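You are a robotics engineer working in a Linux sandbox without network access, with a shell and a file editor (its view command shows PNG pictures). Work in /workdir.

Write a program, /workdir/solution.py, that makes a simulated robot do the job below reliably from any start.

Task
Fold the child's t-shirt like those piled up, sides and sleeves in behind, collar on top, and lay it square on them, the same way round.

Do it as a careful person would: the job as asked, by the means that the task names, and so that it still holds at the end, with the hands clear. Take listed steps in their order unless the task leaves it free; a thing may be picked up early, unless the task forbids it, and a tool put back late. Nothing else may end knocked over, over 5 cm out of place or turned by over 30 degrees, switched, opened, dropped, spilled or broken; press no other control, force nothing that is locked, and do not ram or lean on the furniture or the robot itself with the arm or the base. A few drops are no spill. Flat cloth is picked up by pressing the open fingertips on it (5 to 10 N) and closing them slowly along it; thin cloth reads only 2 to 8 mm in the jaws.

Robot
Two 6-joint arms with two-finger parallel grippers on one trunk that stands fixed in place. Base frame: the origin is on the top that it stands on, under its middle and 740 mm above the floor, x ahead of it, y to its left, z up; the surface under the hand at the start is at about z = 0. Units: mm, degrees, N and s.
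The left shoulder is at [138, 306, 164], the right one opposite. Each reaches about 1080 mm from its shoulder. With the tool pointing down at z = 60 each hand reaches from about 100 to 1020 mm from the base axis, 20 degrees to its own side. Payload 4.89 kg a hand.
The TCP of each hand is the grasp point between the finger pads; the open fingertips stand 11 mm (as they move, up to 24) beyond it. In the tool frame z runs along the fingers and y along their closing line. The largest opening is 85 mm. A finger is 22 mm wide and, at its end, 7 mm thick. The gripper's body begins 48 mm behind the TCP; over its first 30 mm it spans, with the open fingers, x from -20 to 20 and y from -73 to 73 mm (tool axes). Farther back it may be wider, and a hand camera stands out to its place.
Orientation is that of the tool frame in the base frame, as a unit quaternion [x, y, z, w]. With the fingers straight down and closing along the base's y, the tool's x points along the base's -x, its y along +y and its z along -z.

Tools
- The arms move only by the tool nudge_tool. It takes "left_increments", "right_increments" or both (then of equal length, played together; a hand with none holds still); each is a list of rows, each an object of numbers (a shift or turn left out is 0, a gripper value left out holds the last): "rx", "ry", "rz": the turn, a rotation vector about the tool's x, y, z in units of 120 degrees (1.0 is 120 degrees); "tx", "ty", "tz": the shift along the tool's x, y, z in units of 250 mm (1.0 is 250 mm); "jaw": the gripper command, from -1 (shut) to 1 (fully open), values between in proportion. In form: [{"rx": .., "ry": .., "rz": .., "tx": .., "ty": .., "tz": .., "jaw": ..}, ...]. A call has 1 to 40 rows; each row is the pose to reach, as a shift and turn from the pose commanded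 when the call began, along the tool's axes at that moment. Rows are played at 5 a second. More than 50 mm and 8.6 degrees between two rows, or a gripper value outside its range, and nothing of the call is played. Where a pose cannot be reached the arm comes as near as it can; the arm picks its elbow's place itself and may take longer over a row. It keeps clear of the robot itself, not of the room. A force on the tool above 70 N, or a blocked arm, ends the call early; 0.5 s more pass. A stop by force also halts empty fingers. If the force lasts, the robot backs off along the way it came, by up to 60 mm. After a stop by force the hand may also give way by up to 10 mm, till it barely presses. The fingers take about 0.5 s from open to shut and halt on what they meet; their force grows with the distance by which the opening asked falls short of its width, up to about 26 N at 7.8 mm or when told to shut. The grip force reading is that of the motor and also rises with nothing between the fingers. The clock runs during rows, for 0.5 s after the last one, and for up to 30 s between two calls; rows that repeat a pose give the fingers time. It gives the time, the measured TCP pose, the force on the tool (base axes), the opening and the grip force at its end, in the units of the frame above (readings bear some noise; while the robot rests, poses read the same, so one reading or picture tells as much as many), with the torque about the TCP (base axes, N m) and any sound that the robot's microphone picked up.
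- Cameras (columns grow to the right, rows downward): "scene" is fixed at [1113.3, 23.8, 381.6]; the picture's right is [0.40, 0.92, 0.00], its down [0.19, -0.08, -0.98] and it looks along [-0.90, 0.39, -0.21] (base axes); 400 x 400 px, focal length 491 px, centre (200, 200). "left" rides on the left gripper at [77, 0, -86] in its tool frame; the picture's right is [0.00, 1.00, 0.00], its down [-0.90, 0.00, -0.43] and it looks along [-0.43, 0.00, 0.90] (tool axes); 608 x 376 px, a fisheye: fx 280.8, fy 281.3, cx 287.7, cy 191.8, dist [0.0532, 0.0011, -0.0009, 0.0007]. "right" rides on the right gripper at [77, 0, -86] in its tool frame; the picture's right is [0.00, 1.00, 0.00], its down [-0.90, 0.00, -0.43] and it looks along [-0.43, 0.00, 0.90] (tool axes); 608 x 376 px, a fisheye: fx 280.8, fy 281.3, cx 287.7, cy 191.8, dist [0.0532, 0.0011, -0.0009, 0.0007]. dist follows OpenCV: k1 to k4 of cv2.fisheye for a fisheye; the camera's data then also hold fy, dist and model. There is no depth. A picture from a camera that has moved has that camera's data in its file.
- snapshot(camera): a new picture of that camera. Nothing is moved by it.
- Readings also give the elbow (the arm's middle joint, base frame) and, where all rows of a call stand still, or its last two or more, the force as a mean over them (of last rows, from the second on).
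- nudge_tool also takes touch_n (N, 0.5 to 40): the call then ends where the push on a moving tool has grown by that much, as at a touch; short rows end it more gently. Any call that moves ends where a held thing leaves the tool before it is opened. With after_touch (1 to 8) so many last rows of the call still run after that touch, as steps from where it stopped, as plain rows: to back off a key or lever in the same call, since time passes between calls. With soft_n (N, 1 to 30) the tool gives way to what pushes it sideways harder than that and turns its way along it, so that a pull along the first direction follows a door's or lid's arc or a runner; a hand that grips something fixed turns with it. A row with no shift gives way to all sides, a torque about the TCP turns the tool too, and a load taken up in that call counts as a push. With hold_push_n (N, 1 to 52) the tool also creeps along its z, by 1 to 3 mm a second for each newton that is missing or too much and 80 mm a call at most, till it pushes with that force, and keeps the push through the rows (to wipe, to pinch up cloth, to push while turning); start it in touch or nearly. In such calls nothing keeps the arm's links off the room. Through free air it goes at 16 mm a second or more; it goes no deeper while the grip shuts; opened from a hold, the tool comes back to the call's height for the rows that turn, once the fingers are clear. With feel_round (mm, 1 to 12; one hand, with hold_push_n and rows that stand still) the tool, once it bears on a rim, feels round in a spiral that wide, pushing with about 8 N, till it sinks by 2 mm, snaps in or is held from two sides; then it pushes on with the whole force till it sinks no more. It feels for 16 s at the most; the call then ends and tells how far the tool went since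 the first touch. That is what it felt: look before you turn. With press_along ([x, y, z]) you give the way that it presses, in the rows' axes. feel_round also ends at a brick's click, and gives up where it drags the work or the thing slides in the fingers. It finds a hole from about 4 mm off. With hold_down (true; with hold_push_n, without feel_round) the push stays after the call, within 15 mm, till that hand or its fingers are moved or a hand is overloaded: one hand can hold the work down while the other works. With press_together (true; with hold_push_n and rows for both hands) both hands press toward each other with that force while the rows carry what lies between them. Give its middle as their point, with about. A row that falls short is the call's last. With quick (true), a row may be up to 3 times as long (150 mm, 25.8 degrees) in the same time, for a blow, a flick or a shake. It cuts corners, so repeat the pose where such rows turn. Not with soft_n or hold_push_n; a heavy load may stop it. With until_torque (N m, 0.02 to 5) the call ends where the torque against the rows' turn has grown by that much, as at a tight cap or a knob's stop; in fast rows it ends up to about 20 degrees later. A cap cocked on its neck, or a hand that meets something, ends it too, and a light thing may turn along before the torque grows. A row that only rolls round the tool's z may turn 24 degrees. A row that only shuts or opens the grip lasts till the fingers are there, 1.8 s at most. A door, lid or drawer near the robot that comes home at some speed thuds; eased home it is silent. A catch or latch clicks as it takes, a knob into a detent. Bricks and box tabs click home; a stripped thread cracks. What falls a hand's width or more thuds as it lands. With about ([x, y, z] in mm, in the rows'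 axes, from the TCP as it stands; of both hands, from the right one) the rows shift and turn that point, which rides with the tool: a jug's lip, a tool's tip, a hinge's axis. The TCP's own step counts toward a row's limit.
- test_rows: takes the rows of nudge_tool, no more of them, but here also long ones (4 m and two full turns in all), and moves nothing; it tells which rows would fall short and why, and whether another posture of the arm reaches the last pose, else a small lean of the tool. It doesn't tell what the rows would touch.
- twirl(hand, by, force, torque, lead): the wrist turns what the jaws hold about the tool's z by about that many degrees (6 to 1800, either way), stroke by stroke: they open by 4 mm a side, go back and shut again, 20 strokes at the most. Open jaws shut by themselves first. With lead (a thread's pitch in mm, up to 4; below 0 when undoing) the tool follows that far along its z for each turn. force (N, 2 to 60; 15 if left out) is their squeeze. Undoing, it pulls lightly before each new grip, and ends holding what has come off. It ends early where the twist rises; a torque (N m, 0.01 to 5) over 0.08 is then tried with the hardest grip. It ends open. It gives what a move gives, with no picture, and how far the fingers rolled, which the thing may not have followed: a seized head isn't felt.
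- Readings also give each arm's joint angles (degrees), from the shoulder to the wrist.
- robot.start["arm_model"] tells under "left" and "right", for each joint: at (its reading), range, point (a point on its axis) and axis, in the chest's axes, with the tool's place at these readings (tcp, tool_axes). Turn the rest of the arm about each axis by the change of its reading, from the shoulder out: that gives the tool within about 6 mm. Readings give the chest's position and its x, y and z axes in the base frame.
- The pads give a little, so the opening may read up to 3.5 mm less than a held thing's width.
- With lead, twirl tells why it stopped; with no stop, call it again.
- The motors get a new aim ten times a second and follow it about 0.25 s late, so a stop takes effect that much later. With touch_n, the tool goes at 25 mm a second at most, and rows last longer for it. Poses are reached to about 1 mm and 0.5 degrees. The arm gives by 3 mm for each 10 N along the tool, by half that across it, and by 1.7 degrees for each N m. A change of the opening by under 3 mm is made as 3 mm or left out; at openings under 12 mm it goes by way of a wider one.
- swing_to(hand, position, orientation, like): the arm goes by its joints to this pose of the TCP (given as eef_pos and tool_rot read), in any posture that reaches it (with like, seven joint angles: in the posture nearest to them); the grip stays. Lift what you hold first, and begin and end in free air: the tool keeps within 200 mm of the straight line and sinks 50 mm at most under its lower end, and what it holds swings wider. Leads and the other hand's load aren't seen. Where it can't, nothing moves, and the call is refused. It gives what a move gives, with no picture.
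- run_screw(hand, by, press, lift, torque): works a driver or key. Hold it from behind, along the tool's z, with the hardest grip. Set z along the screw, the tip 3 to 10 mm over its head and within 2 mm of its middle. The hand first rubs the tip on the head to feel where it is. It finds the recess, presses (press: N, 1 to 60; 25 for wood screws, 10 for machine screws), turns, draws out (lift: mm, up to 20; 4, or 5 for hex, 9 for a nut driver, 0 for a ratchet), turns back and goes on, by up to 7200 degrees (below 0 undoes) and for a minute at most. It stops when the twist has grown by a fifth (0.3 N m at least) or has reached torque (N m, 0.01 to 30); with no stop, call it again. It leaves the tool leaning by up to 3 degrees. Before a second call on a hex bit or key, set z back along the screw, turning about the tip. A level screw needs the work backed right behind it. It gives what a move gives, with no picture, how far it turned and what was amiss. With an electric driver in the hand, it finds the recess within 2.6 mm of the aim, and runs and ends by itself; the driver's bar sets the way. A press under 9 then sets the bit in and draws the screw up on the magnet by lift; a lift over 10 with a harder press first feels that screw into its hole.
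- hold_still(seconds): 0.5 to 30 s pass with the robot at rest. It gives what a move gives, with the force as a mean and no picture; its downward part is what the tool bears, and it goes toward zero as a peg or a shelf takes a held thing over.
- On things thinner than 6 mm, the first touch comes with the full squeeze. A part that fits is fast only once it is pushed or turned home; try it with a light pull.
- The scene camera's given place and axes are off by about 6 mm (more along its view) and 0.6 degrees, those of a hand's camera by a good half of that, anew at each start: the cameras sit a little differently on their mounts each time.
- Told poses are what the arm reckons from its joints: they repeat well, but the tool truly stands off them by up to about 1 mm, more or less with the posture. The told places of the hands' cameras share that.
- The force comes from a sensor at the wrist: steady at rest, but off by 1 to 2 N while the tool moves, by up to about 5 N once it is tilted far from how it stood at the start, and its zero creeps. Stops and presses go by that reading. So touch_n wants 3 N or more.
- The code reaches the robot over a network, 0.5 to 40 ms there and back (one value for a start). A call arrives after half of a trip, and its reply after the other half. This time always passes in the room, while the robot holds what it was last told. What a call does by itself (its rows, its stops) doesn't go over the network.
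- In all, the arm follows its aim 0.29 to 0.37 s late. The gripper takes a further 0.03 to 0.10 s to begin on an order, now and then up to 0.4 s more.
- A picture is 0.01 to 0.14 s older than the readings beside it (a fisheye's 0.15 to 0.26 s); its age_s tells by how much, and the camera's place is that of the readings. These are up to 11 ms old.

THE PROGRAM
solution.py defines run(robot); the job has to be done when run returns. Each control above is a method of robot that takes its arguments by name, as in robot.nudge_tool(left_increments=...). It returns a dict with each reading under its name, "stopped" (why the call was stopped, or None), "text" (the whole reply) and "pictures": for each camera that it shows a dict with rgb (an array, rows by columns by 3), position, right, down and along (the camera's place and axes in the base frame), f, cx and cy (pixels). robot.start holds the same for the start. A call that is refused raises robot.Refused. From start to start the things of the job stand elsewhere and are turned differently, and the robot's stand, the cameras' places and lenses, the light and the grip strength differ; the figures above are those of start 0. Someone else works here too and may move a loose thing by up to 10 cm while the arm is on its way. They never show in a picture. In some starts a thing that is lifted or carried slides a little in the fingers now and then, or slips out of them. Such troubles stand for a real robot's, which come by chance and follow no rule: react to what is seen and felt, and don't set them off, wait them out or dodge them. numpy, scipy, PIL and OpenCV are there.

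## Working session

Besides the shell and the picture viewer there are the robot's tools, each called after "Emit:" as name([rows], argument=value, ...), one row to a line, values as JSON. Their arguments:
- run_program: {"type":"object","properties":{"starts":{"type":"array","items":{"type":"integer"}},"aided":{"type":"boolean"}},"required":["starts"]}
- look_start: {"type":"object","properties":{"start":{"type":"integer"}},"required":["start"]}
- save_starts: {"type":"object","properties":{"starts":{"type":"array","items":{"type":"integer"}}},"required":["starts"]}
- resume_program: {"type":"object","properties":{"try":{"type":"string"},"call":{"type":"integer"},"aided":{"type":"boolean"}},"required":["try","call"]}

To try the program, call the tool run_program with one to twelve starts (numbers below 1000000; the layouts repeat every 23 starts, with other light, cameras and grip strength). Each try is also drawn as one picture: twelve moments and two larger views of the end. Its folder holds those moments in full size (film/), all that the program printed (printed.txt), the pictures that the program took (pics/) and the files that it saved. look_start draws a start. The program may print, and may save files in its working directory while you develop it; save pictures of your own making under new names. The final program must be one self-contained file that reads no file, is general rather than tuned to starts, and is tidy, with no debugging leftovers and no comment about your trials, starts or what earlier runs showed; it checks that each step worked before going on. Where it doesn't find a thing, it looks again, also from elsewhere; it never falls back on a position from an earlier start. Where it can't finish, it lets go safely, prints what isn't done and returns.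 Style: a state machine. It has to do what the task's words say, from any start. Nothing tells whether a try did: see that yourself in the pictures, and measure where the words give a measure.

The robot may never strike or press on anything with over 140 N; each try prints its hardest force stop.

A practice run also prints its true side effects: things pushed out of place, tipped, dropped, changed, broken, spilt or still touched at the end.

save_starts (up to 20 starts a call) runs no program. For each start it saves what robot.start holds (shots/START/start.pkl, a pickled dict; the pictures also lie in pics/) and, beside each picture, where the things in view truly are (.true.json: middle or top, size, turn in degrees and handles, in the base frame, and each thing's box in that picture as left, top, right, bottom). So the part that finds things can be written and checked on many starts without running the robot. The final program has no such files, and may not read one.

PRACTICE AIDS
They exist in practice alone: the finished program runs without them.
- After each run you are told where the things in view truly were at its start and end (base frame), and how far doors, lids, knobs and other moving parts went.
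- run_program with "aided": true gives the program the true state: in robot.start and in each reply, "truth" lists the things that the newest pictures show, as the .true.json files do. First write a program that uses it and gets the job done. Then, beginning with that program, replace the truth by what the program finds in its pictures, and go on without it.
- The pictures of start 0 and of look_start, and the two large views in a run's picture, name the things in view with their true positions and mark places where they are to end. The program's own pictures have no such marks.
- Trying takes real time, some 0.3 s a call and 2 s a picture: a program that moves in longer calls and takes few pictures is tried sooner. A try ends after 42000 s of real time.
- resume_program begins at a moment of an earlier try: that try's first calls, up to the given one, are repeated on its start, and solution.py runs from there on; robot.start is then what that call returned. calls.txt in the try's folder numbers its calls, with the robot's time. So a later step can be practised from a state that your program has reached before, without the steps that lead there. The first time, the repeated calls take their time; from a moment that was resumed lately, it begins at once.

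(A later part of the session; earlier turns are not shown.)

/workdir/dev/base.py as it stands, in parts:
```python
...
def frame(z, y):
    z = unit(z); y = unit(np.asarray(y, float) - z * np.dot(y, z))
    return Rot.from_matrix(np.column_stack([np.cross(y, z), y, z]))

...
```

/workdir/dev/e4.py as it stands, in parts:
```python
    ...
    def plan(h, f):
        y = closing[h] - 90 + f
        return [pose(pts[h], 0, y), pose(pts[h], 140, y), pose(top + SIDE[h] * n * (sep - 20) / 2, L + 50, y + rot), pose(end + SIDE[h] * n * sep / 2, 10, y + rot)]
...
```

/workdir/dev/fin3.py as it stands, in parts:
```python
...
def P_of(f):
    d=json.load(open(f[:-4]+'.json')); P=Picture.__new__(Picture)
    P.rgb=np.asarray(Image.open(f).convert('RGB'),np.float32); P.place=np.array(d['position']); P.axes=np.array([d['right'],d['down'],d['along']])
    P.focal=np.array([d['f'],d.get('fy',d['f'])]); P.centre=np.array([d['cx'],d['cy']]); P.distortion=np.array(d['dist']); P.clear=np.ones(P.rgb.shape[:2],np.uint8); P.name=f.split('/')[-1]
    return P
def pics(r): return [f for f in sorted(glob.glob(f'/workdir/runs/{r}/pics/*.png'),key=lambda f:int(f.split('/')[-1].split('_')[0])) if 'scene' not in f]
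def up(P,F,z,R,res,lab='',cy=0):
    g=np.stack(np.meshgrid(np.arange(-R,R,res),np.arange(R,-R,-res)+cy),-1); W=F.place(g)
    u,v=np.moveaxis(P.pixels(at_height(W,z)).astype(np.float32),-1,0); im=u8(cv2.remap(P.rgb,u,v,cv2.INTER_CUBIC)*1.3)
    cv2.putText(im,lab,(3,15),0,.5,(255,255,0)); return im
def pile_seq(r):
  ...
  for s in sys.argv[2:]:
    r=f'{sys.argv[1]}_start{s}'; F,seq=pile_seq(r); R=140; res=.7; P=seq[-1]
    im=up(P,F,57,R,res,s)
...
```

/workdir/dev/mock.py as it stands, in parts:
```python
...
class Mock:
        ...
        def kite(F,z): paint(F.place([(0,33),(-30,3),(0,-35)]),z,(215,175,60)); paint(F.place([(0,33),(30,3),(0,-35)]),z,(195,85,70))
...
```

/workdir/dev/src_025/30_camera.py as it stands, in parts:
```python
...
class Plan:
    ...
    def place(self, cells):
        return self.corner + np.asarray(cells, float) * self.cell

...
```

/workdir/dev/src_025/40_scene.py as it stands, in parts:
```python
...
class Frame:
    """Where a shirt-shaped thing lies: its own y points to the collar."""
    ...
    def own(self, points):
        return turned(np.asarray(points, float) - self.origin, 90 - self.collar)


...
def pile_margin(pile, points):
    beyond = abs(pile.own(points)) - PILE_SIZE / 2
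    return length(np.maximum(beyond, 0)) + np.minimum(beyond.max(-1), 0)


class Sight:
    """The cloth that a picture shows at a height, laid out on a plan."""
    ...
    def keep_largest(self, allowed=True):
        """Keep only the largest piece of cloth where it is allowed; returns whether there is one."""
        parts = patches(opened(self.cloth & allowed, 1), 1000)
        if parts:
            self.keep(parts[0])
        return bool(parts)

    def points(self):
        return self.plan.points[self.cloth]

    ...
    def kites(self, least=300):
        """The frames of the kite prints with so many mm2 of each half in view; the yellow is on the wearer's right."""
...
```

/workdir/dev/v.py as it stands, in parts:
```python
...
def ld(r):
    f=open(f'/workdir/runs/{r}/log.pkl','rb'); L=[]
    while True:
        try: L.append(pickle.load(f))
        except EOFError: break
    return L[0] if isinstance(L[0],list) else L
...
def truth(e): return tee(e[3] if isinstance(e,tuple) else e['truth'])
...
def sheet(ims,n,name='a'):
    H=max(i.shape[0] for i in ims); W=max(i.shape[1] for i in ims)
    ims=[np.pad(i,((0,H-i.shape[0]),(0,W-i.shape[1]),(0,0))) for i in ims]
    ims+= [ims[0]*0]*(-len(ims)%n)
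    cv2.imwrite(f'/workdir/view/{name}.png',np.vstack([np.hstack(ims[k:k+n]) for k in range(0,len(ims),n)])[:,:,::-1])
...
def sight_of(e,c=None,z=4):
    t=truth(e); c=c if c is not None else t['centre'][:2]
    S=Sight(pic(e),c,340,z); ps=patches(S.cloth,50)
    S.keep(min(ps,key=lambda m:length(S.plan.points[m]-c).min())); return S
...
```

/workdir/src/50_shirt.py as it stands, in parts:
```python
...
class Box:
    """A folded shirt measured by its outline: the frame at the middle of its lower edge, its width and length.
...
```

Emit:
run_program(starts=[416,419,422,424,425,426,427,428,431,433,434,436])

```text
start 416: the program ran to its end; ended at 295 s after 147 calls; force stops 0; side effects: none; picture: runs/025_start416/film.png
truly, at the start (base frame, mm): small t-shirt middle [529.0, 561.0, 32.0], its own corners (two of the hem, then the upper outer ends) [[616.0, 509.0, 6.0], [566.0, 583.0, 2.0], [534.0, 663.0, 3.0], [483.0, 472.0, 1.0]], the middle of its top edge [436.0, 611.0, 9.0], 23% lying open; folded t-shirt middle [688.0, 343.0, 30.0], turned 53.0 degrees; folded t-shirt middle [687.0, 338.0, 10.0], turned 52.0 degrees
truly, at the end (base frame, mm): small t-shirt middle [697.0, 341.0, 55.0], its own corners (two of the hem, then the upper outer ends) [[614.0, 347.0, 50.0], [683.0, 421.0, 51.0], [675.0, 372.0, 52.0], [674.0, 354.0, 47.0]], the middle of its top edge [617.0, 406.0, 42.0], 29% lying open
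done: the shirt lies folded on the pile

start 419: the program ran to its end; ended at 235 s after 111 calls; force stops 0; side effects: none; picture: runs/025_start419/film.png
truly, at the start (base frame, mm): small t-shirt middle [522.0, -255.0, 32.0], its own corners (two of the hem, then the upper outer ends) [[447.0, -323.0, 6.0], [532.0, -296.0, 2.0], [618.0, -290.0, 3.0], [450.0, -184.0, 1.0]], the middle of its top edge [597.0, -180.0, 9.0], 23% lying open; folded t-shirt middle [330.0, -500.0, 30.0], turned -48.0 degrees; folded t-shirt middle [326.0, -500.0, 10.0], turned -49.0 degrees
truly, at the end (base frame, mm): small t-shirt middle [328.0, -502.0, 53.0], its own corners (two of the hem, then the upper outer ends) [[351.0, -426.0, 54.0], [401.0, -466.0, 58.0], [354.0, -458.0, 46.0], [377.0, -482.0, 56.0]], the middle of its top edge [401.0, -433.0, 42.0], 29% lying open; folded t-shirt middle [330.0, -500.0, 30.0], turned -48.0 degrees; folded t-shirt middle [326.0, -500.0, 10.0], turned -49.0 degrees
done: the shirt lies folded on the pile

start 422: the program ran to its end; ended at 209 s after 111 calls; force stops 0; side effects: none; picture: runs/025_start422/film.png
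truly, at the start (base frame, mm): small t-shirt middle [497.0, 547.0, 32.0], its own corners (two of the hem, then the upper outer ends) [[591.0, 509.0, 6.0], [531.0, 574.0, 2.0], [487.0, 648.0, 3.0], [466.0, 451.0, 1.0]], the middle of its top edge [397.0, 581.0, 9.0], 23% lying open; folded t-shirt middle [663.0, 336.0, 30.0], turned 47.0 degrees; folded t-shirt middle [663.0, 332.0, 10.0], turned 46.0 degrees
truly, at the end (base frame, mm): small t-shirt middle [667.0, 338.0, 53.0], its own corners (two of the hem, then the upper outer ends) [[582.0, 373.0, 51.0], [644.0, 424.0, 49.0], [623.0, 367.0, 47.0], [652.0, 382.0, 54.0]], the middle of its top edge [592.0, 406.0, 41.0], 30% lying open
done: the shirt lies folded on the pile

start 424: the program ran to its end; ended at 237 s after 125 calls; force stops 0; side effects: none; picture: runs/025_start424/film.png
truly, at the start (base frame, mm): small t-shirt middle [468.0, 515.0, 32.0], its own corners (two of the hem, then the upper outer ends) [[541.0, 444.0, 6.0], [509.0, 527.0, 2.0], [497.0, 613.0, 3.0], [403.0, 439.0, 1.0]], the middle of its top edge [389.0, 585.0, 9.0], 23% lying open
truly, at the end (base frame, mm): small t-shirt middle [701.0, 285.0, 53.0], its own corners (two of the hem, then the upper outer ends) [[598.0, 302.0, 46.0], [647.0, 380.0, 49.0], [661.0, 330.0, 47.0], [665.0, 307.0, 49.0]], the middle of its top edge [633.0, 341.0, 49.0], 29% lying open
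done: the shirt lies folded on the pile

start 425: the program ran to its end; ended at 522 s after 340 calls; force stops 0; side effects: none; picture: runs/025_start425/film.png
truly, at the start (base frame, mm): small t-shirt middle [189.0, 210.0, 32.0], its own corners (two of the hem, then the upper outer ends) [[270.0, 149.0, 6.0], [228.0, 228.0, 2.0], [205.0, 311.0, 3.0], [134.0, 126.0, 1.0]], the middle of its top edge [102.0, 270.0, 9.0], 23% lying open; folded t-shirt middle [385.0, 43.0, 30.0], turned 26.0 degrees; folded t-shirt middle [388.0, 38.0, 10.0], turned 25.0 degrees
truly, at the end (base frame, mm): small t-shirt middle [391.0, 48.0, 53.0], its own corners (two of the hem, then the upper outer ends) [[269.0, 55.0, 32.0], [395.0, 137.0, 49.0], [375.0, 109.0, 53.0], [340.0, 92.0, 48.0]], the middle of its top edge [370.0, 153.0, 45.0], 32% lying open
examine: the arms find no way to their goals
examine: the arms find no way to their goals
examine: the arms find no way to their goals
examine: the arms find no way to their goals
examine: the arms find no way to their goals
examine: the arms find no way to their goals
examine: the arms find no way to their goals
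examine: the arms find no way to their goals
examine: the arms find no way to their goals
examine: the arms find no way to their goals
examine: the arms find no way to their goals
examine: the arms find no way to their goals
examine: the arms find no way to their goals
done: the shirt lies folded on the pile

start 426: the program ran to its end; ended at 259 s after 126 calls; force stops 0; side effects: none; picture: runs/025_start426/film.png
truly, at the start (base frame, mm): small t-shirt middle [556.0, -315.0, 32.0], its own corners (two of the hem, then the upper outer ends) [[505.0, -403.0, 6.0], [578.0, -352.0, 2.0], [657.0, -319.0, 3.0], [465.0, -271.0, 1.0]], the middle of its top edge [604.0, -221.0, 9.0], 23% lying open; folded t-shirt middle [328.0, -486.0, 30.0], turned -46.0 degrees; folded t-shirt middle [325.0, -487.0, 10.0], turned -47.0 degrees
truly, at the end (base frame, mm): small t-shirt middle [309.0, -490.0, 52.0], its own corners (two of the hem, then the upper outer ends) [[282.0, -396.0, 46.0], [408.0, -484.0, 44.0], [336.0, -434.0, 45.0], [356.0, -425.0, 46.0]], the middle of its top edge [407.0, -436.0, 42.0], 32% lying open; folded t-shirt middle [328.0, -486.0, 30.0], turned -46.0 degrees; folded t-shirt middle [325.0, -487.0, 10.0], turned -47.0 degrees
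done: the shirt lies folded on the pile

start 427: the program ran to its end; ended at 383 s after 142 calls; force stops 0; side effects: none; picture: runs/025_start427/film.png
truly, at the start (base frame, mm): small t-shirt middle [208.0, 184.0, 32.0], its own corners (two of the hem, then the upper outer ends) [[297.0, 136.0, 6.0], [244.0, 207.0, 2.0], [208.0, 286.0, 3.0], [166.0, 92.0, 1.0]], the middle of its top edge [112.0, 229.0, 9.0], 23% lying open; folded t-shirt middle [420.0, 58.0, 30.0], turned 47.0 degrees; folded t-shirt middle [420.0, 55.0, 10.0], turned 46.0 degrees
truly, at the end (base frame, mm): small t-shirt middle [420.0, 57.0, 54.0], its own corners (two of the hem, then the upper outer ends) [[305.0, 71.0, 54.0], [402.0, 151.0, 61.0], [379.0, 91.0, 45.0], [381.0, 94.0, 50.0]], the middle of its top edge [361.0, 129.0, 44.0], 30% lying open
done: the shirt lies folded on the pile

start 428: the program ran to its end; ended at 208 s after 112 calls; force stops 0; side effects: none; picture: runs/025_start428/film.png
truly, at the start (base frame, mm): small t-shirt middle [482.0, 544.0, 32.0], its own corners (two of the hem, then the upper outer ends) [[579.0, 516.0, 6.0], [512.0, 574.0, 2.0], [461.0, 644.0, 3.0], [460.0, 446.0, 1.0]], the middle of its top edge [379.0, 568.0, 10.0], 23% lying open; folded t-shirt middle [661.0, 321.0, 30.0], turned 36.0 degrees; folded t-shirt middle [663.0, 317.0, 10.0], turned 34.0 degrees
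truly, at the end (base frame, mm): small t-shirt middle [662.0, 320.0, 55.0], its own corners (two of the hem, then the upper outer ends) [[577.0, 360.0, 45.0], [658.0, 414.0, 54.0], [629.0, 355.0, 49.0], [646.0, 372.0, 54.0]], the middle of its top edge [611.0, 399.0, 42.0], 29% lying open
done: the shirt lies folded on the pile

start 431: the program ran to its end; ended at 284 s after 133 calls; force stops 0; side effects: none; picture: runs/025_start431/film.png
truly, at the start (base frame, mm): small t-shirt middle [515.0, -282.0, 32.0], its own corners (two of the hem, then the upper outer ends) [[448.0, -358.0, 6.0], [530.0, -322.0, 2.0], [614.0, -306.0, 3.0], [436.0, -220.0, 1.0]], the middle of its top edge [581.0, -199.0, 9.0], 23% lying open; folded t-shirt middle [285.0, -494.0, 30.0], turned -53.0 degrees; folded t-shirt middle [281.0, -496.0, 10.0], turned -54.0 degrees
truly, at the end (base frame, mm): small t-shirt middle [265.0, -495.0, 53.0], its own corners (two of the hem, then the upper outer ends) [[280.0, -428.0, 56.0], [347.0, -488.0, 48.0], [291.0, -437.0, 50.0], [318.0, -477.0, 66.0]], the middle of its top edge [355.0, -442.0, 45.0], 29% lying open; folded t-shirt middle [285.0, -494.0, 30.0], turned -53.0 degrees; folded t-shirt middle [281.0, -496.0, 10.0], turned -54.0 degrees
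done: the shirt lies folded on the pile

start 433: the program ran to its end; ended at 244 s after 113 calls; force stops 0; side effects: none; picture: runs/025_start433/film.png
truly, at the start (base frame, mm): small t-shirt middle [528.0, -250.0, 32.0], its own corners (two of the hem, then the upper outer ends) [[479.0, -338.0, 6.0], [551.0, -286.0, 2.0], [630.0, -252.0, 3.0], [437.0, -206.0, 1.0]], the middle of its top edge [575.0, -155.0, 9.0], 23% lying open; folded t-shirt middle [312.0, -486.0, 30.0], turned -34.0 degrees; folded t-shirt middle [306.0, -485.0, 10.0], turned -36.0 degrees
truly, at the end (base frame, mm): small t-shirt middle [306.0, -502.0, 52.0], its own corners (two of the hem, then the upper outer ends) [[304.0, -421.0, 55.0], [370.0, -455.0, 51.0], [318.0, -458.0, 45.0], [345.0, -473.0, 57.0]], the middle of its top edge [366.0, -422.0, 42.0], 30% lying open; folded t-shirt middle [312.0, -486.0, 30.0], turned -34.0 degrees; folded t-shirt middle [306.0, -485.0, 10.0], turned -36.0 degrees
done: the shirt lies folded on the pile

start 434: the program ran to its end; ended at 672 s after 312 calls; force stops 0; side effects: none; picture: runs/025_start434/film.png
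truly, at the start (base frame, mm): small t-shirt middle [571.0, -426.0, 32.0], its own corners (two of the hem, then the upper outer ends) [[528.0, -518.0, 6.0], [597.0, -460.0, 2.0], [673.0, -421.0, 3.0], [478.0, -389.0, 1.0]], the middle of its top edge [612.0, -328.0, 9.0], 23% lying open; folded t-shirt middle [400.0, -600.0, 30.0], turned -49.0 degrees; folded t-shirt middle [396.0, -601.0, 10.0], turned -50.0 degrees
truly, at the end (base frame, mm): small t-shirt middle [396.0, -615.0, 51.0], its own corners (two of the hem, then the upper outer ends) [[399.0, -530.0, 50.0], [501.0, -616.0, 33.0], [437.0, -581.0, 49.0], [427.0, -567.0, 46.0]], the middle of its top edge [482.0, -557.0, 45.0], 32% lying open; folded t-shirt middle [387.0, -593.0, 30.0], turned -44.0 degrees; folded t-shirt middle [396.0, -601.0, 10.0], turned -50.0 degrees
stack: the right hand holds too little cloth
done: the shirt lies folded on the pile

start 436: the program ran to its end; ended at 226 s after 113 calls; force stops 0; side effects: none; picture: runs/025_start436/film.png
truly, at the start (base frame, mm): small t-shirt middle [539.0, -255.0, 32.0], its own corners (two of the hem, then the upper outer ends) [[506.0, -351.0, 6.0], [568.0, -287.0, 2.0], [640.0, -239.0, 3.0], [442.0, -228.0, 1.0]], the middle of its top edge [569.0, -153.0, 9.0], 23% lying open; folded t-shirt middle [294.0, -504.0, 30.0], turned -32.0 degrees; folded t-shirt middle [288.0, -503.0, 10.0], turned -33.0 degrees
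truly, at the end (base frame, mm): small t-shirt middle [280.0, -527.0, 53.0], its own corners (two of the hem, then the upper outer ends) [[258.0, -429.0, 45.0], [338.0, -498.0, 49.0], [287.0, -483.0, 52.0], [311.0, -481.0, 54.0]], the middle of its top edge [345.0, -443.0, 42.0], 31% lying open; folded t-shirt middle [301.0, -511.0, 30.0], turned -33.0 degrees; folded t-shirt middle [295.0, -510.0, 10.0], turned -34.0 degrees
done: the shirt lies folded on the pile
```

```bash
cd /workdir/dev && md5sum ../solution.py && rm -f ../view/a.png; OMP_NUM_THREADS=1 python fin3.py 025 416 419 422 424 425 426 427 428 431 433 434 436
```

```text
ff664e4454f79437bce19d851bd31e5a  ../solution.py
416 pile [686. 345.] 143 pats 1 beyond (l,b,r,t) [-2, 7, 0, 6] size [180. 214.] base 168 kite -1 exc 2 lack 4 turn 1
419 pile [ 335. -498.] 42 pats 1 beyond (l,b,r,t) [2, 4, 0, 5] size [184. 210.] base 169 kite 3 exc 6 lack 7 turn 5
422 pile [661. 336.] 137 pats 1 beyond (l,b,r,t) [0, 2, 7, 5] size [189. 208.] base 167 kite -4 exc 5 lack 7 turn -2
424 pile [702. 284.] 145 pats 3 beyond (l,b,r,t) [11, -7, 4, 2] size [196. 196.] base 172 kite 1 exc 4 lack 8 turn 1
425 pile [388.  45.] 116 pats 3 beyond (l,b,r,t) [13, -1, 14, 9] size [208. 209.] base 173 kite 18 exc 8 lack 12 turn -1
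426 pile [ 325. -488.] 44 pats 3 beyond (l,b,r,t) [16, 15, 1, 3] size [199. 219.] base 180 kite 19 exc 8 lack 7 turn 2
427 pile [417.  56.] 137 pats 3 beyond (l,b,r,t) [4, -2, 9, 2] size [195. 201.] base 175 kite 6 exc 3 lack 7 turn -2
428 pile [662. 329.] 126 pats 1 beyond (l,b,r,t) [7, 1, 4, 2] size [193. 203.] base 168 kite -2 exc 5 lack 9 turn -1
431 pile [ 284. -489.] 37 pats 3 beyond (l,b,r,t) [12, 16, -12, -6] size [182. 211.] base 154 kite 13 exc 7 lack 10 turn 2
433 pile [ 311. -489.] 55 pats 1 beyond (l,b,r,t) [-1, 15, 8, -11] size [189. 206.] base 167 kite 5 exc 5 lack 6 turn 0
434 pile [ 401. -606.] 41 pats 3 beyond (l,b,r,t) [13, 9, 8, -1] size [204. 210.] base 176 kite 14 exc 3 lack 9 turn 2
436 pile [ 292. -503.] 58 pats 1 beyond (l,b,r,t) [3, 18, 1, -15] size [186. 204.] base 166 kite 12 exc 5 lack 6 turn 2
```

View /workdir/view/a.png

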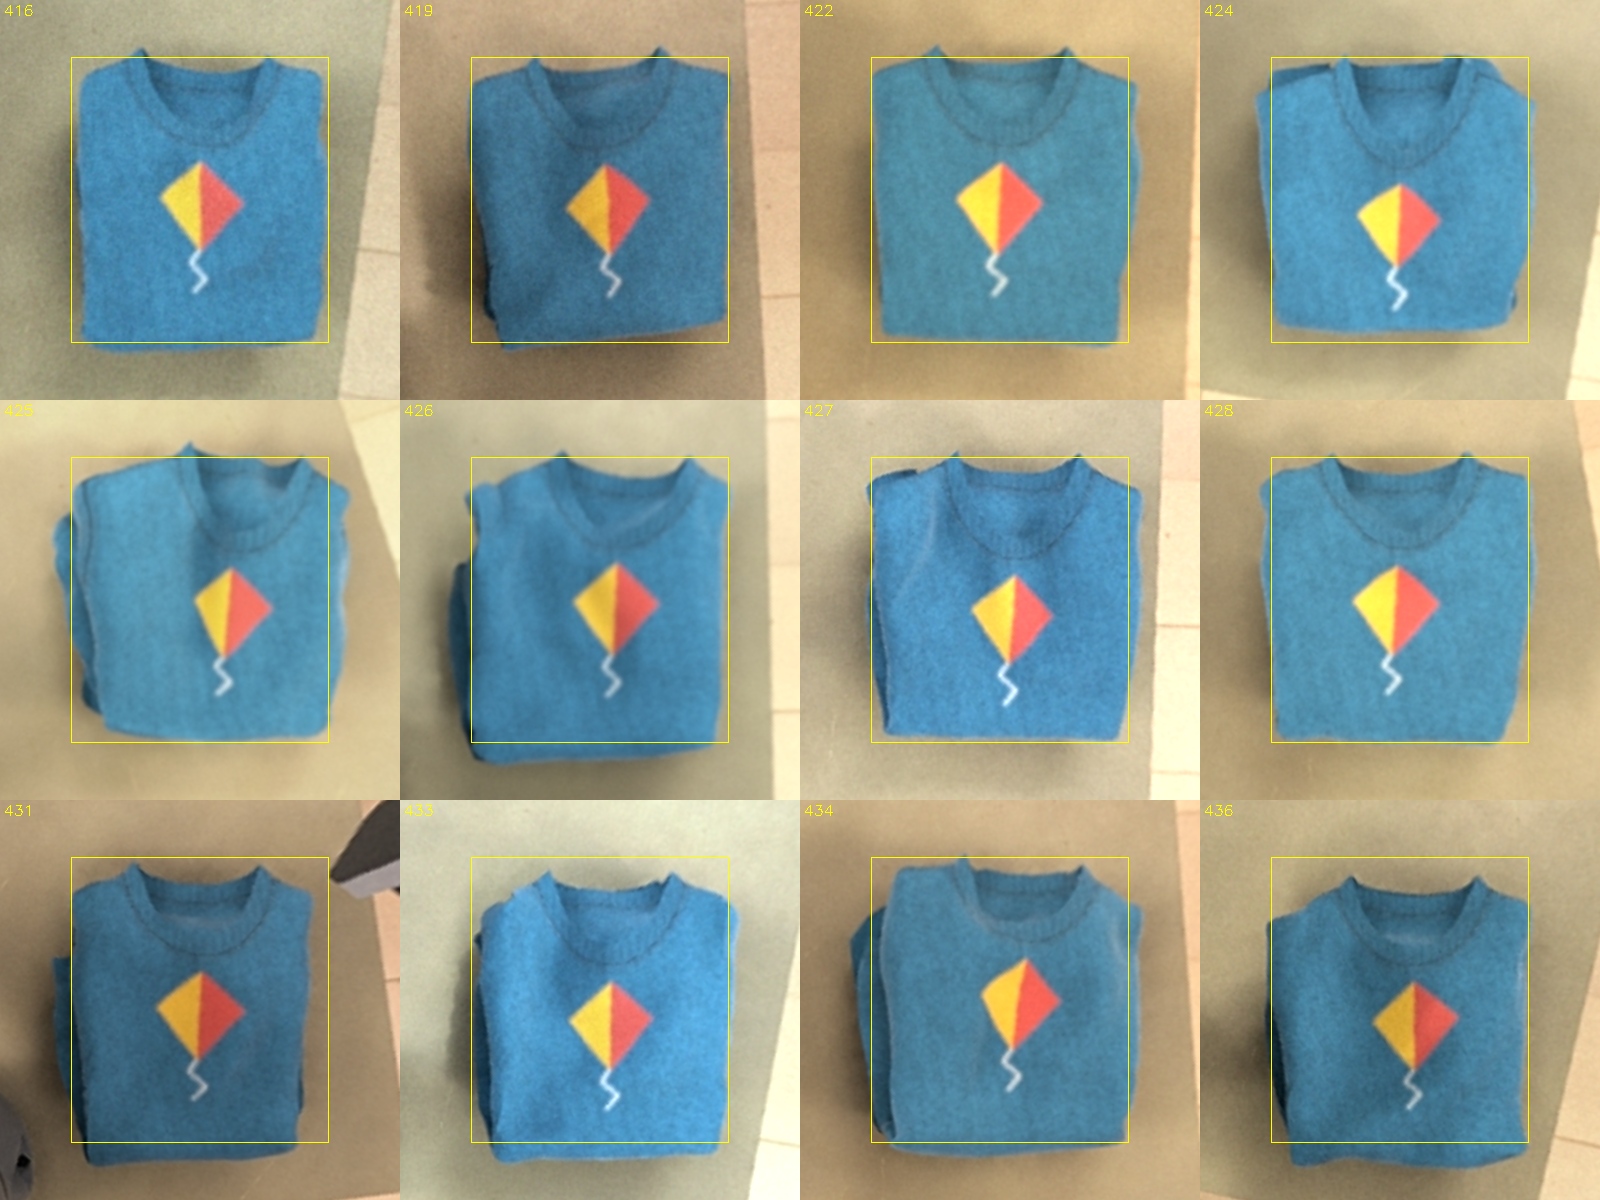

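```bash
cd /workdir/dev && cat > t43.py <<'E'
from fin3 import *
ims=[]
for s in sys.argv[2:]:
    r=f'{sys.argv[1]}_start{s}'; F,seq=pile_seq(r); fs=pics(r); k0=[f.split('/')[-1] for f in fs].index(seq[0].name); row=[]
    for f in fs[:k0][::-1]:
        P=P_of(f)
        if P.place[2]<500: continue
        c=P.place[:2]-P.axes[2,:2]*P.place[2]/P.axes[2,2]
        S=Sight(P,c,420,10)
        if not S.keep_largest(pile_margin(F,S.plan.points)>25): continue
        K=S.kites()
        if not K: continue
        try: B=Box(S,K[0])
        except ValueError: continue
        row.append((P,B))
        if B.length>300: break
    out=[]
    P,B=row[-1]; im=up(P,Frame(B.frame.place((0,B.length/2)),B.frame.collar),8,210,1.55,s); cv2.putText(im,'b%.0f w%.0f k%.0f l%.0f'%(B.base,B.width,B.kite[0],B.length),(45,15),0,.5,(255,255,255)); out.append(im)
    P,B=row[0]; im=up(P,Frame(B.frame.place((0,B.length-100)),B.frame.collar),14,130,.96,s); cv2.putText(im,'b%.0f fl%.0f k%.0f l%.0f n%d'%(B.base,B.flare,B.kite[0],B.length,len(row)-1),(45,15),0,.5,(255,255,255)); out.append(im)
    for P in seq[1:5]:
        S=Sight(P,F.origin,260,57); S.keep_largest(); B=Box(S,S.kites()[0]); im=up(P,F,57,130,.96,s); cv2.putText(im,'b%.0f fl%.0f k%.0f l%.0f'%(B.base,B.flare,B.kite[0],B.length),(45,15),0,.5,(255,255,255))
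        def q(p): return (int((p[0]+130)/.96),int((130-p[1])/.96))
        cv2.rectangle(im,q((-90,99.5)),q((90,-99.5)),(255,255,0),1); out.append(im)
    ims+=out+[out[0]*0]*(6-len(out))
sheet(ims,6)
E
rm -f ../view/a.png; OMP_NUM_THREADS=1 python t43.py 025 425 426 431 434 436 433
```

```text
(no output)
```

View /workdir/view/a.png

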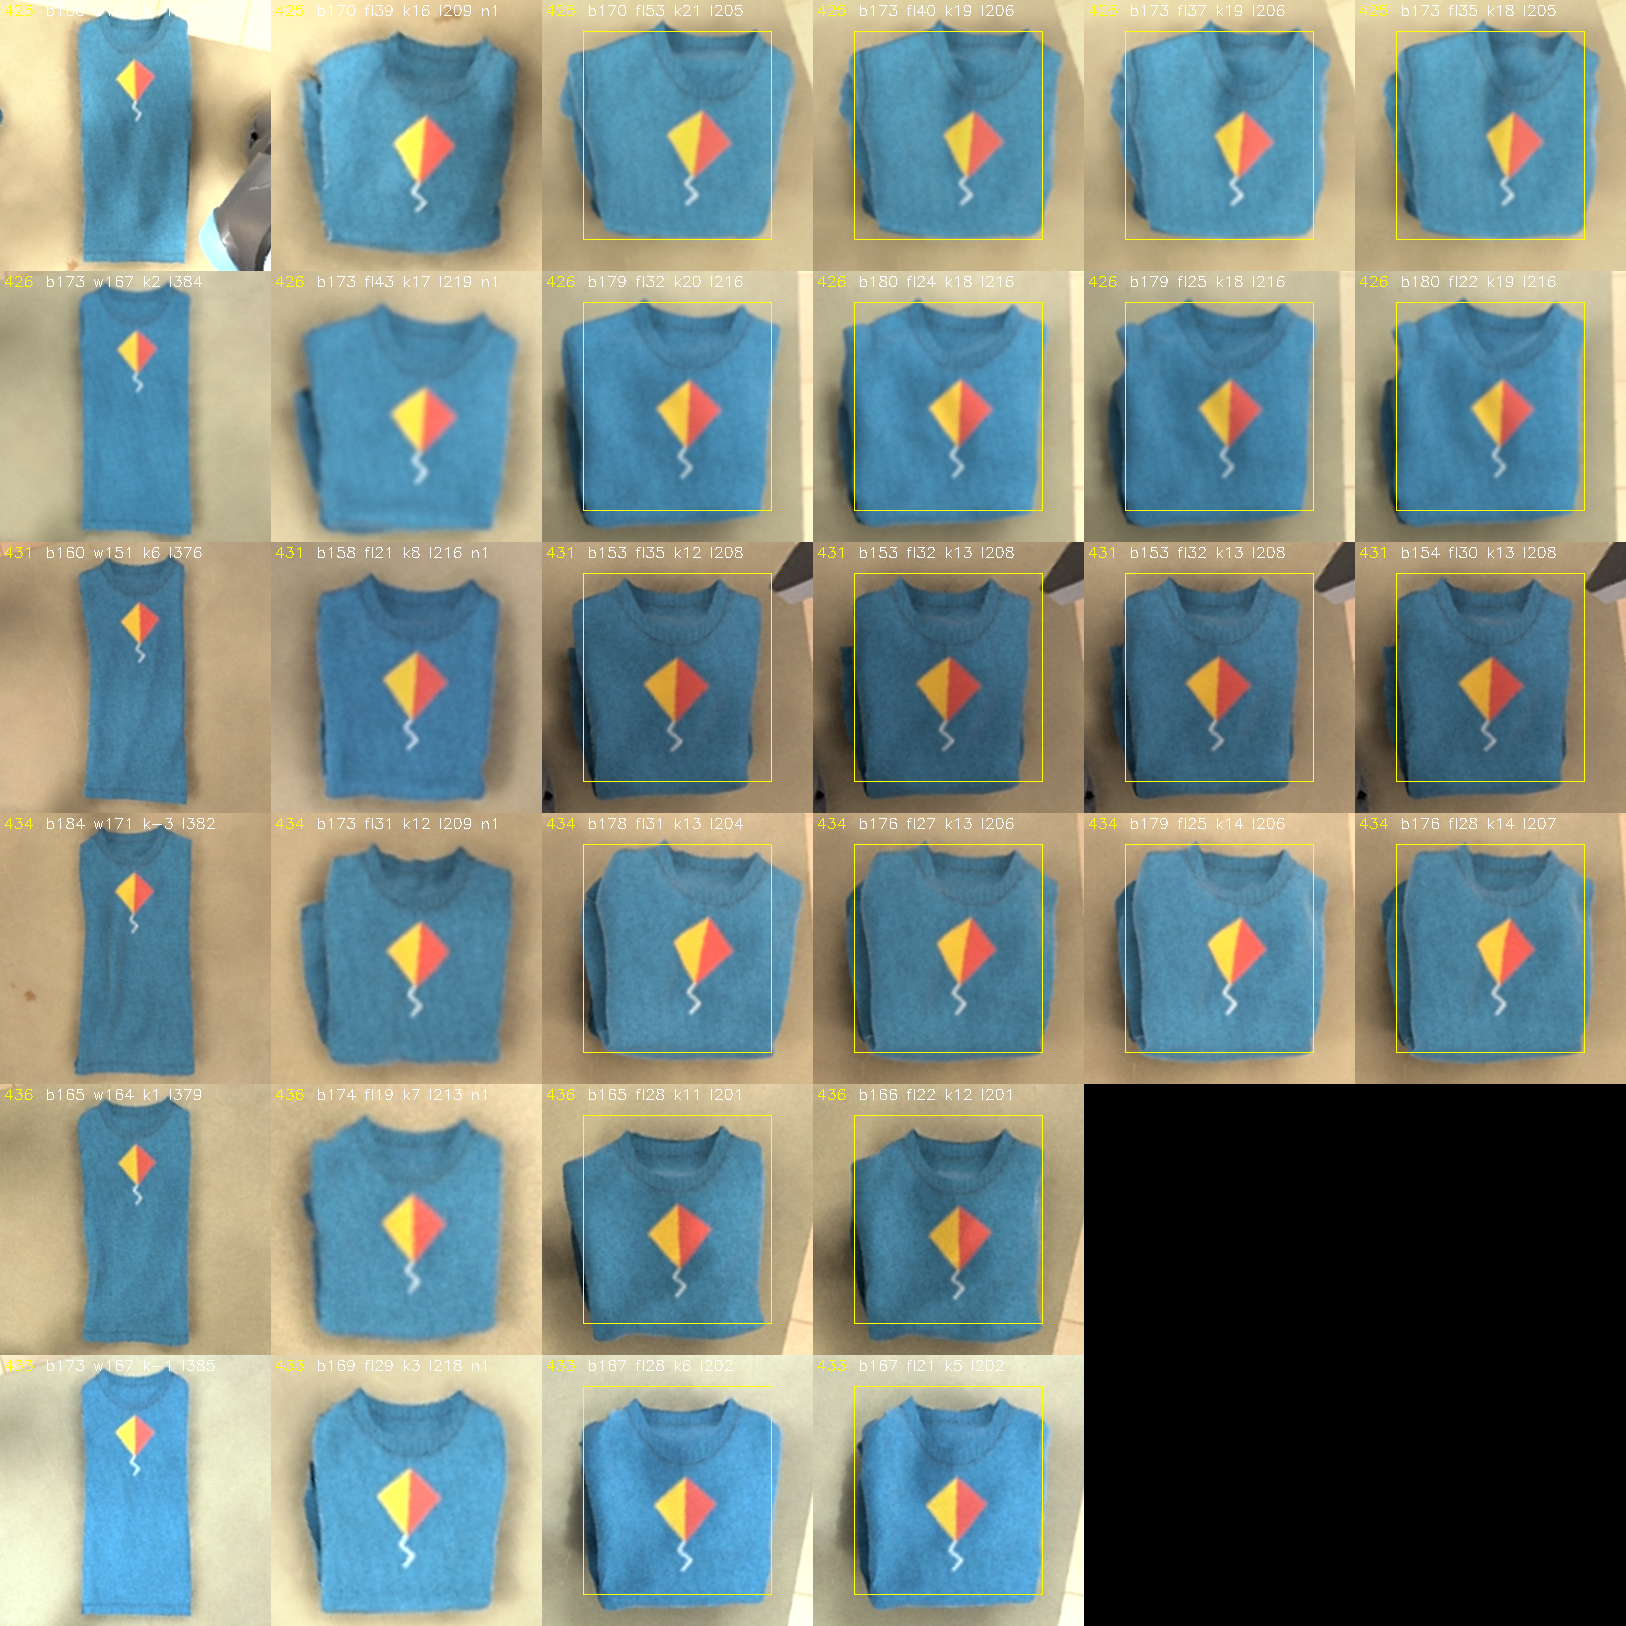

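```bash
cd /workdir/dev && cat > t44.py <<'E'
from v import *
import os,re
for r in sorted(os.listdir('/workdir/runs')):
    if r[:3] not in('017','019','020') or not os.path.exists(f'/workdir/runs/{r}/log.pkl'): continue
    L=ld(r); out=[]
    for k,e in enumerate(L):
        if e['hand']=='scene' or not truth(e): continue
        prev=[x['state'] for x in L[:k] if x['state'] not in('examine','check')]
        if not prev or e['state'] not in('examine','check'): continue
        nxt=[x['state'] for x in L[k+1:] if x['hand']!='scene']
        tag=None
        if nxt and nxt[0]=='fold_in_half': tag='strip'
        elif prev[-1]=='fold_in_half' and e['state']=='examine': tag='half'
        elif prev[-1]=='stack' and e['state']=='check': tag='pile'
        if not tag: continue
        t=truth(e); S=sight_of(e,z={'strip':6,'half':14,'pile':57}[tag]); K=S.kites()
        if not K: continue
        B=Box(S,K[0]); F=Frame(B.frame.place((B.kite[0],0)),B.frame.collar); c=F.own(np.array(t['own_corners'])[:,:2]); Q=F.own(S.points())
        out.append('%s[%4.0f %4.0f] h %4.0f %4.0f s %4.0f %4.0f'%(tag,Q[:,0].min(),Q[:,0].max(),*c[:,0]))
    print(r[:3],r[9:],' | '.join(out[:3]))
E
OMP_NUM_THREADS=1 python t44.py
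python - <<'E'
import numpy as np
D={391:((708,291),42,(631,317,46),(696,356,57)),392:((671,322),57,(589,345,46),(624,385,48)),394:((706,291),53,(608,321,51),(638,370,51)),395:((718,303),39,(651,331,56),(732,417,48)),397:((393,-631),-45,(401,-559,44),(508,-665,20)),398:((701,311),37,(623,363,51),(686,419,51)),400:((404,-604),-44,(413,-537,53),(498,-575,45)),402:((385,43),26,(287,73,25),(413,118,46)),404:((420,58),47,(348,63,50),(397,154,48)),406:((392,-604),-61,(456,-529,51),(513,-626,45)),409:((294,-487),-42,(298,-393,57),(387,-447,58)),412:((388,-528),-29,(389,-453,59),(462,-466,45)),
416:((688,343),53,(614,347,50),(683,421,51)),419:((330,-500),-48,(351,-426,54),(401,-466,58)),422:((663,336),47,(582,373,51),(644,424,49)),424:((702,284),55,(598,302,46),(647,380,49)),425:((385,43),26,(269,55,32),(395,137,49)),426:((328,-486),-46,(282,-396,46),(408,-484,44)),427:((420,58),47,(305,71,54),(402,151,61)),428:((661,321),36,(577,360,45),(658,414,54)),431:((285,-494),-53,(280,-428,56),(347,-488,48)),433:((312,-486),-34,(304,-421,55),(370,-455,51)),434:((396,-601),-49,(399,-530,50),(501,-616,33)),436:((301,-511),-33,(258,-429,45),(338,-498,49))}
for s,(p,a,h0,h1) in D.items():
    a=np.radians(a); R=np.array([[np.cos(a),np.sin(a)],[-np.sin(a),np.cos(a)]])
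    print(s,[(*(R@(np.array(h[:2])-p)).round().astype(int).tolist(),h[2]) for h in(h0,h1)])
E
```

```text
017 184 strip[ -81   91] h  -29   40 s  -37   41 | half[ -88  105] h  -37   68 s    7   35 | pile[ -90  112] h  -17   52 s   20   36
017 185 strip[ -92   83] h  -42   23 s  -28   24 | half[-101   94] h  -69   40 s   -9   21 | pile[-104   96] h  -55   37 s   -6   12
017 186 strip[ -93   89] h  -43   58 s  -43   31 | half[-101   83] h  -39   47 s  -31   21 | pile[-100   89] h  -34   60 s  -22   20
017 187 strip[-101   71] h  -54   54 s    4  -24 | half[-111   79] h  -77   24 s  -23  -27 | pile[-107   85] h  -32   20 s  -17  -15
017 188 strip[ -95   85] h  -84   39 s  -47   41 | half[-100   90] h  -61   44 s  -26   16 | pile[-105   88] h  -45   44 s  -26    7
017 191 strip[ -87   90] h  -42   50 s  -36   27 | half[-102   88] h  -49   39 s  -18    7 | pile[-111   94] h  -62   32 s  -14   -8
017 192 strip[ -94   79] h  -46   26 s  -23   15 | half[-117   88] h  -75   52 s   -7  -25 | pile[-120   84] h  -55   35 s   -1  -27
017 194 strip[ -97   74] h  -52   23 s  -32   27 | half[-138   80] h -123   15 s  -43   17
017 195 
017 197 
017 198 strip[ -78   96] h  -52   48 s  -31   40 | half[ -90  108] h  -57   66 s   -5   38 | pile[ -89  112] h  -39   62 s   15   28
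017 200 strip[ -90   85] h  -56   31 s  -48   33 | half[-104   94] h  -61   44 s  -32   28 | pile[ -97  101] h  -32   48 s  -23   28
019 218 
019 220 strip[ -87   94] h  -56   49 s  -19   29 | half[-116   95] h -112   63 s  -26   -2 | pile[-106  104] h  -62   70 s  -11   -3
019 232 
019 233 
019 234 strip[ -86   95] h  -40   44 s  -39   18 | half[ -86   93] h  -41   44 s  -31   21 | pile[ -89  105] h  -25   63 s  -13   33
019 235 strip[ -86   95] h  -44   56 s  -46   46 | half[ -96   96] h  -42   89 s  -23   33 | pile[-108  100] h  -62   69 s  -25   15
019 236 strip[-105   81] h  -71   27 s  -58   16 | half[-110   88] h  -68   31 s  -30    9 | pile[-117   86] h  -62   44 s  -20   -9
019 237 strip[ -83   98] h  -34   65 s   -8   48 | half[ -91  108] h  -38   79 s   11   36 | pile[ -96  114] h  -28   77 s   25   31
019 239 strip[ -89   94] h  -43   59 s   12    8 | half[ -99   95] h  -59   63 s   -2   -8 | pile[-104   98] h  -69   56 s   -4   -9
019 241 
019 243 
019 247 strip[ -86   95] h  -40   41 s  -49   17 | half[-105   94] h  -71   60 s   -7   13 | pile[-106   90] h  -76   52 s    2   -2
020 253 
020 254 strip[ -81   84] h  -27   16 s  -45   26 | half[ -90   94] h  -19   62 s  -22   33 | pile[ -90   96] h  -18   61 s  -11   31
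020 255 
020 256 
020 258 
020 259 
020 262 strip[ -90   73] h  -52   28 s  -72   32 | half[-101   78] h  -92   33 s  -62   27
020 264 
020 266 strip[ -91   88] h  -19   61 s  -37   23 | half[-115   87] h  -52   46 s  -27  -25 | pile[-118  106] h  -65   79 s   10  -48
020 270 
020 287 
020 289 
391 [(-40, 71, 46), (35, 56, 57)]
392 [(-25, 81, 46), (27, 74, 48)]
394 [(-35, 96, 51), (22, 102, 51)]
395 [(-34, 64, 56), (83, 80, 48)]
397 [(-45, 57, 44), (105, 57, 20)]
398 [(-31, 88, 51), (53, 95, 51)]
400 [(-40, 54, 53), (47, 86, 45)]
402 [(-75, 70, 25), (58, 55, 46)]
404 [(-45, 56, 50), (55, 82, 48)]
406 [(-35, 92, 51), (78, 95, 45)]
409 [(-60, 73, 57), (42, 92, 58)]
412 [(-35, 66, 59), (35, 90, 45)]
416 [(-41, 62, 50), (59, 51, 51)]
419 [(-41, 65, 54), (22, 76, 58)]
422 [(-28, 84, 51), (51, 74, 49)]
424 [(-45, 96, 46), (47, 100, 49)]
425 [(-99, 62, 32), (50, 80, 49)]
426 [(-97, 29, 46), (54, 59, 44)]
427 [(-69, 93, 54), (56, 77, 61)]
428 [(-45, 81, 45), (52, 77, 54)]
431 [(-56, 36, 56), (33, 53, 48)]
433 [(-43, 49, 55), (31, 58, 51)]
434 [(-52, 49, 50), (80, 69, 33)]
436 [(-81, 45, 45), (24, 31, 49)]
```

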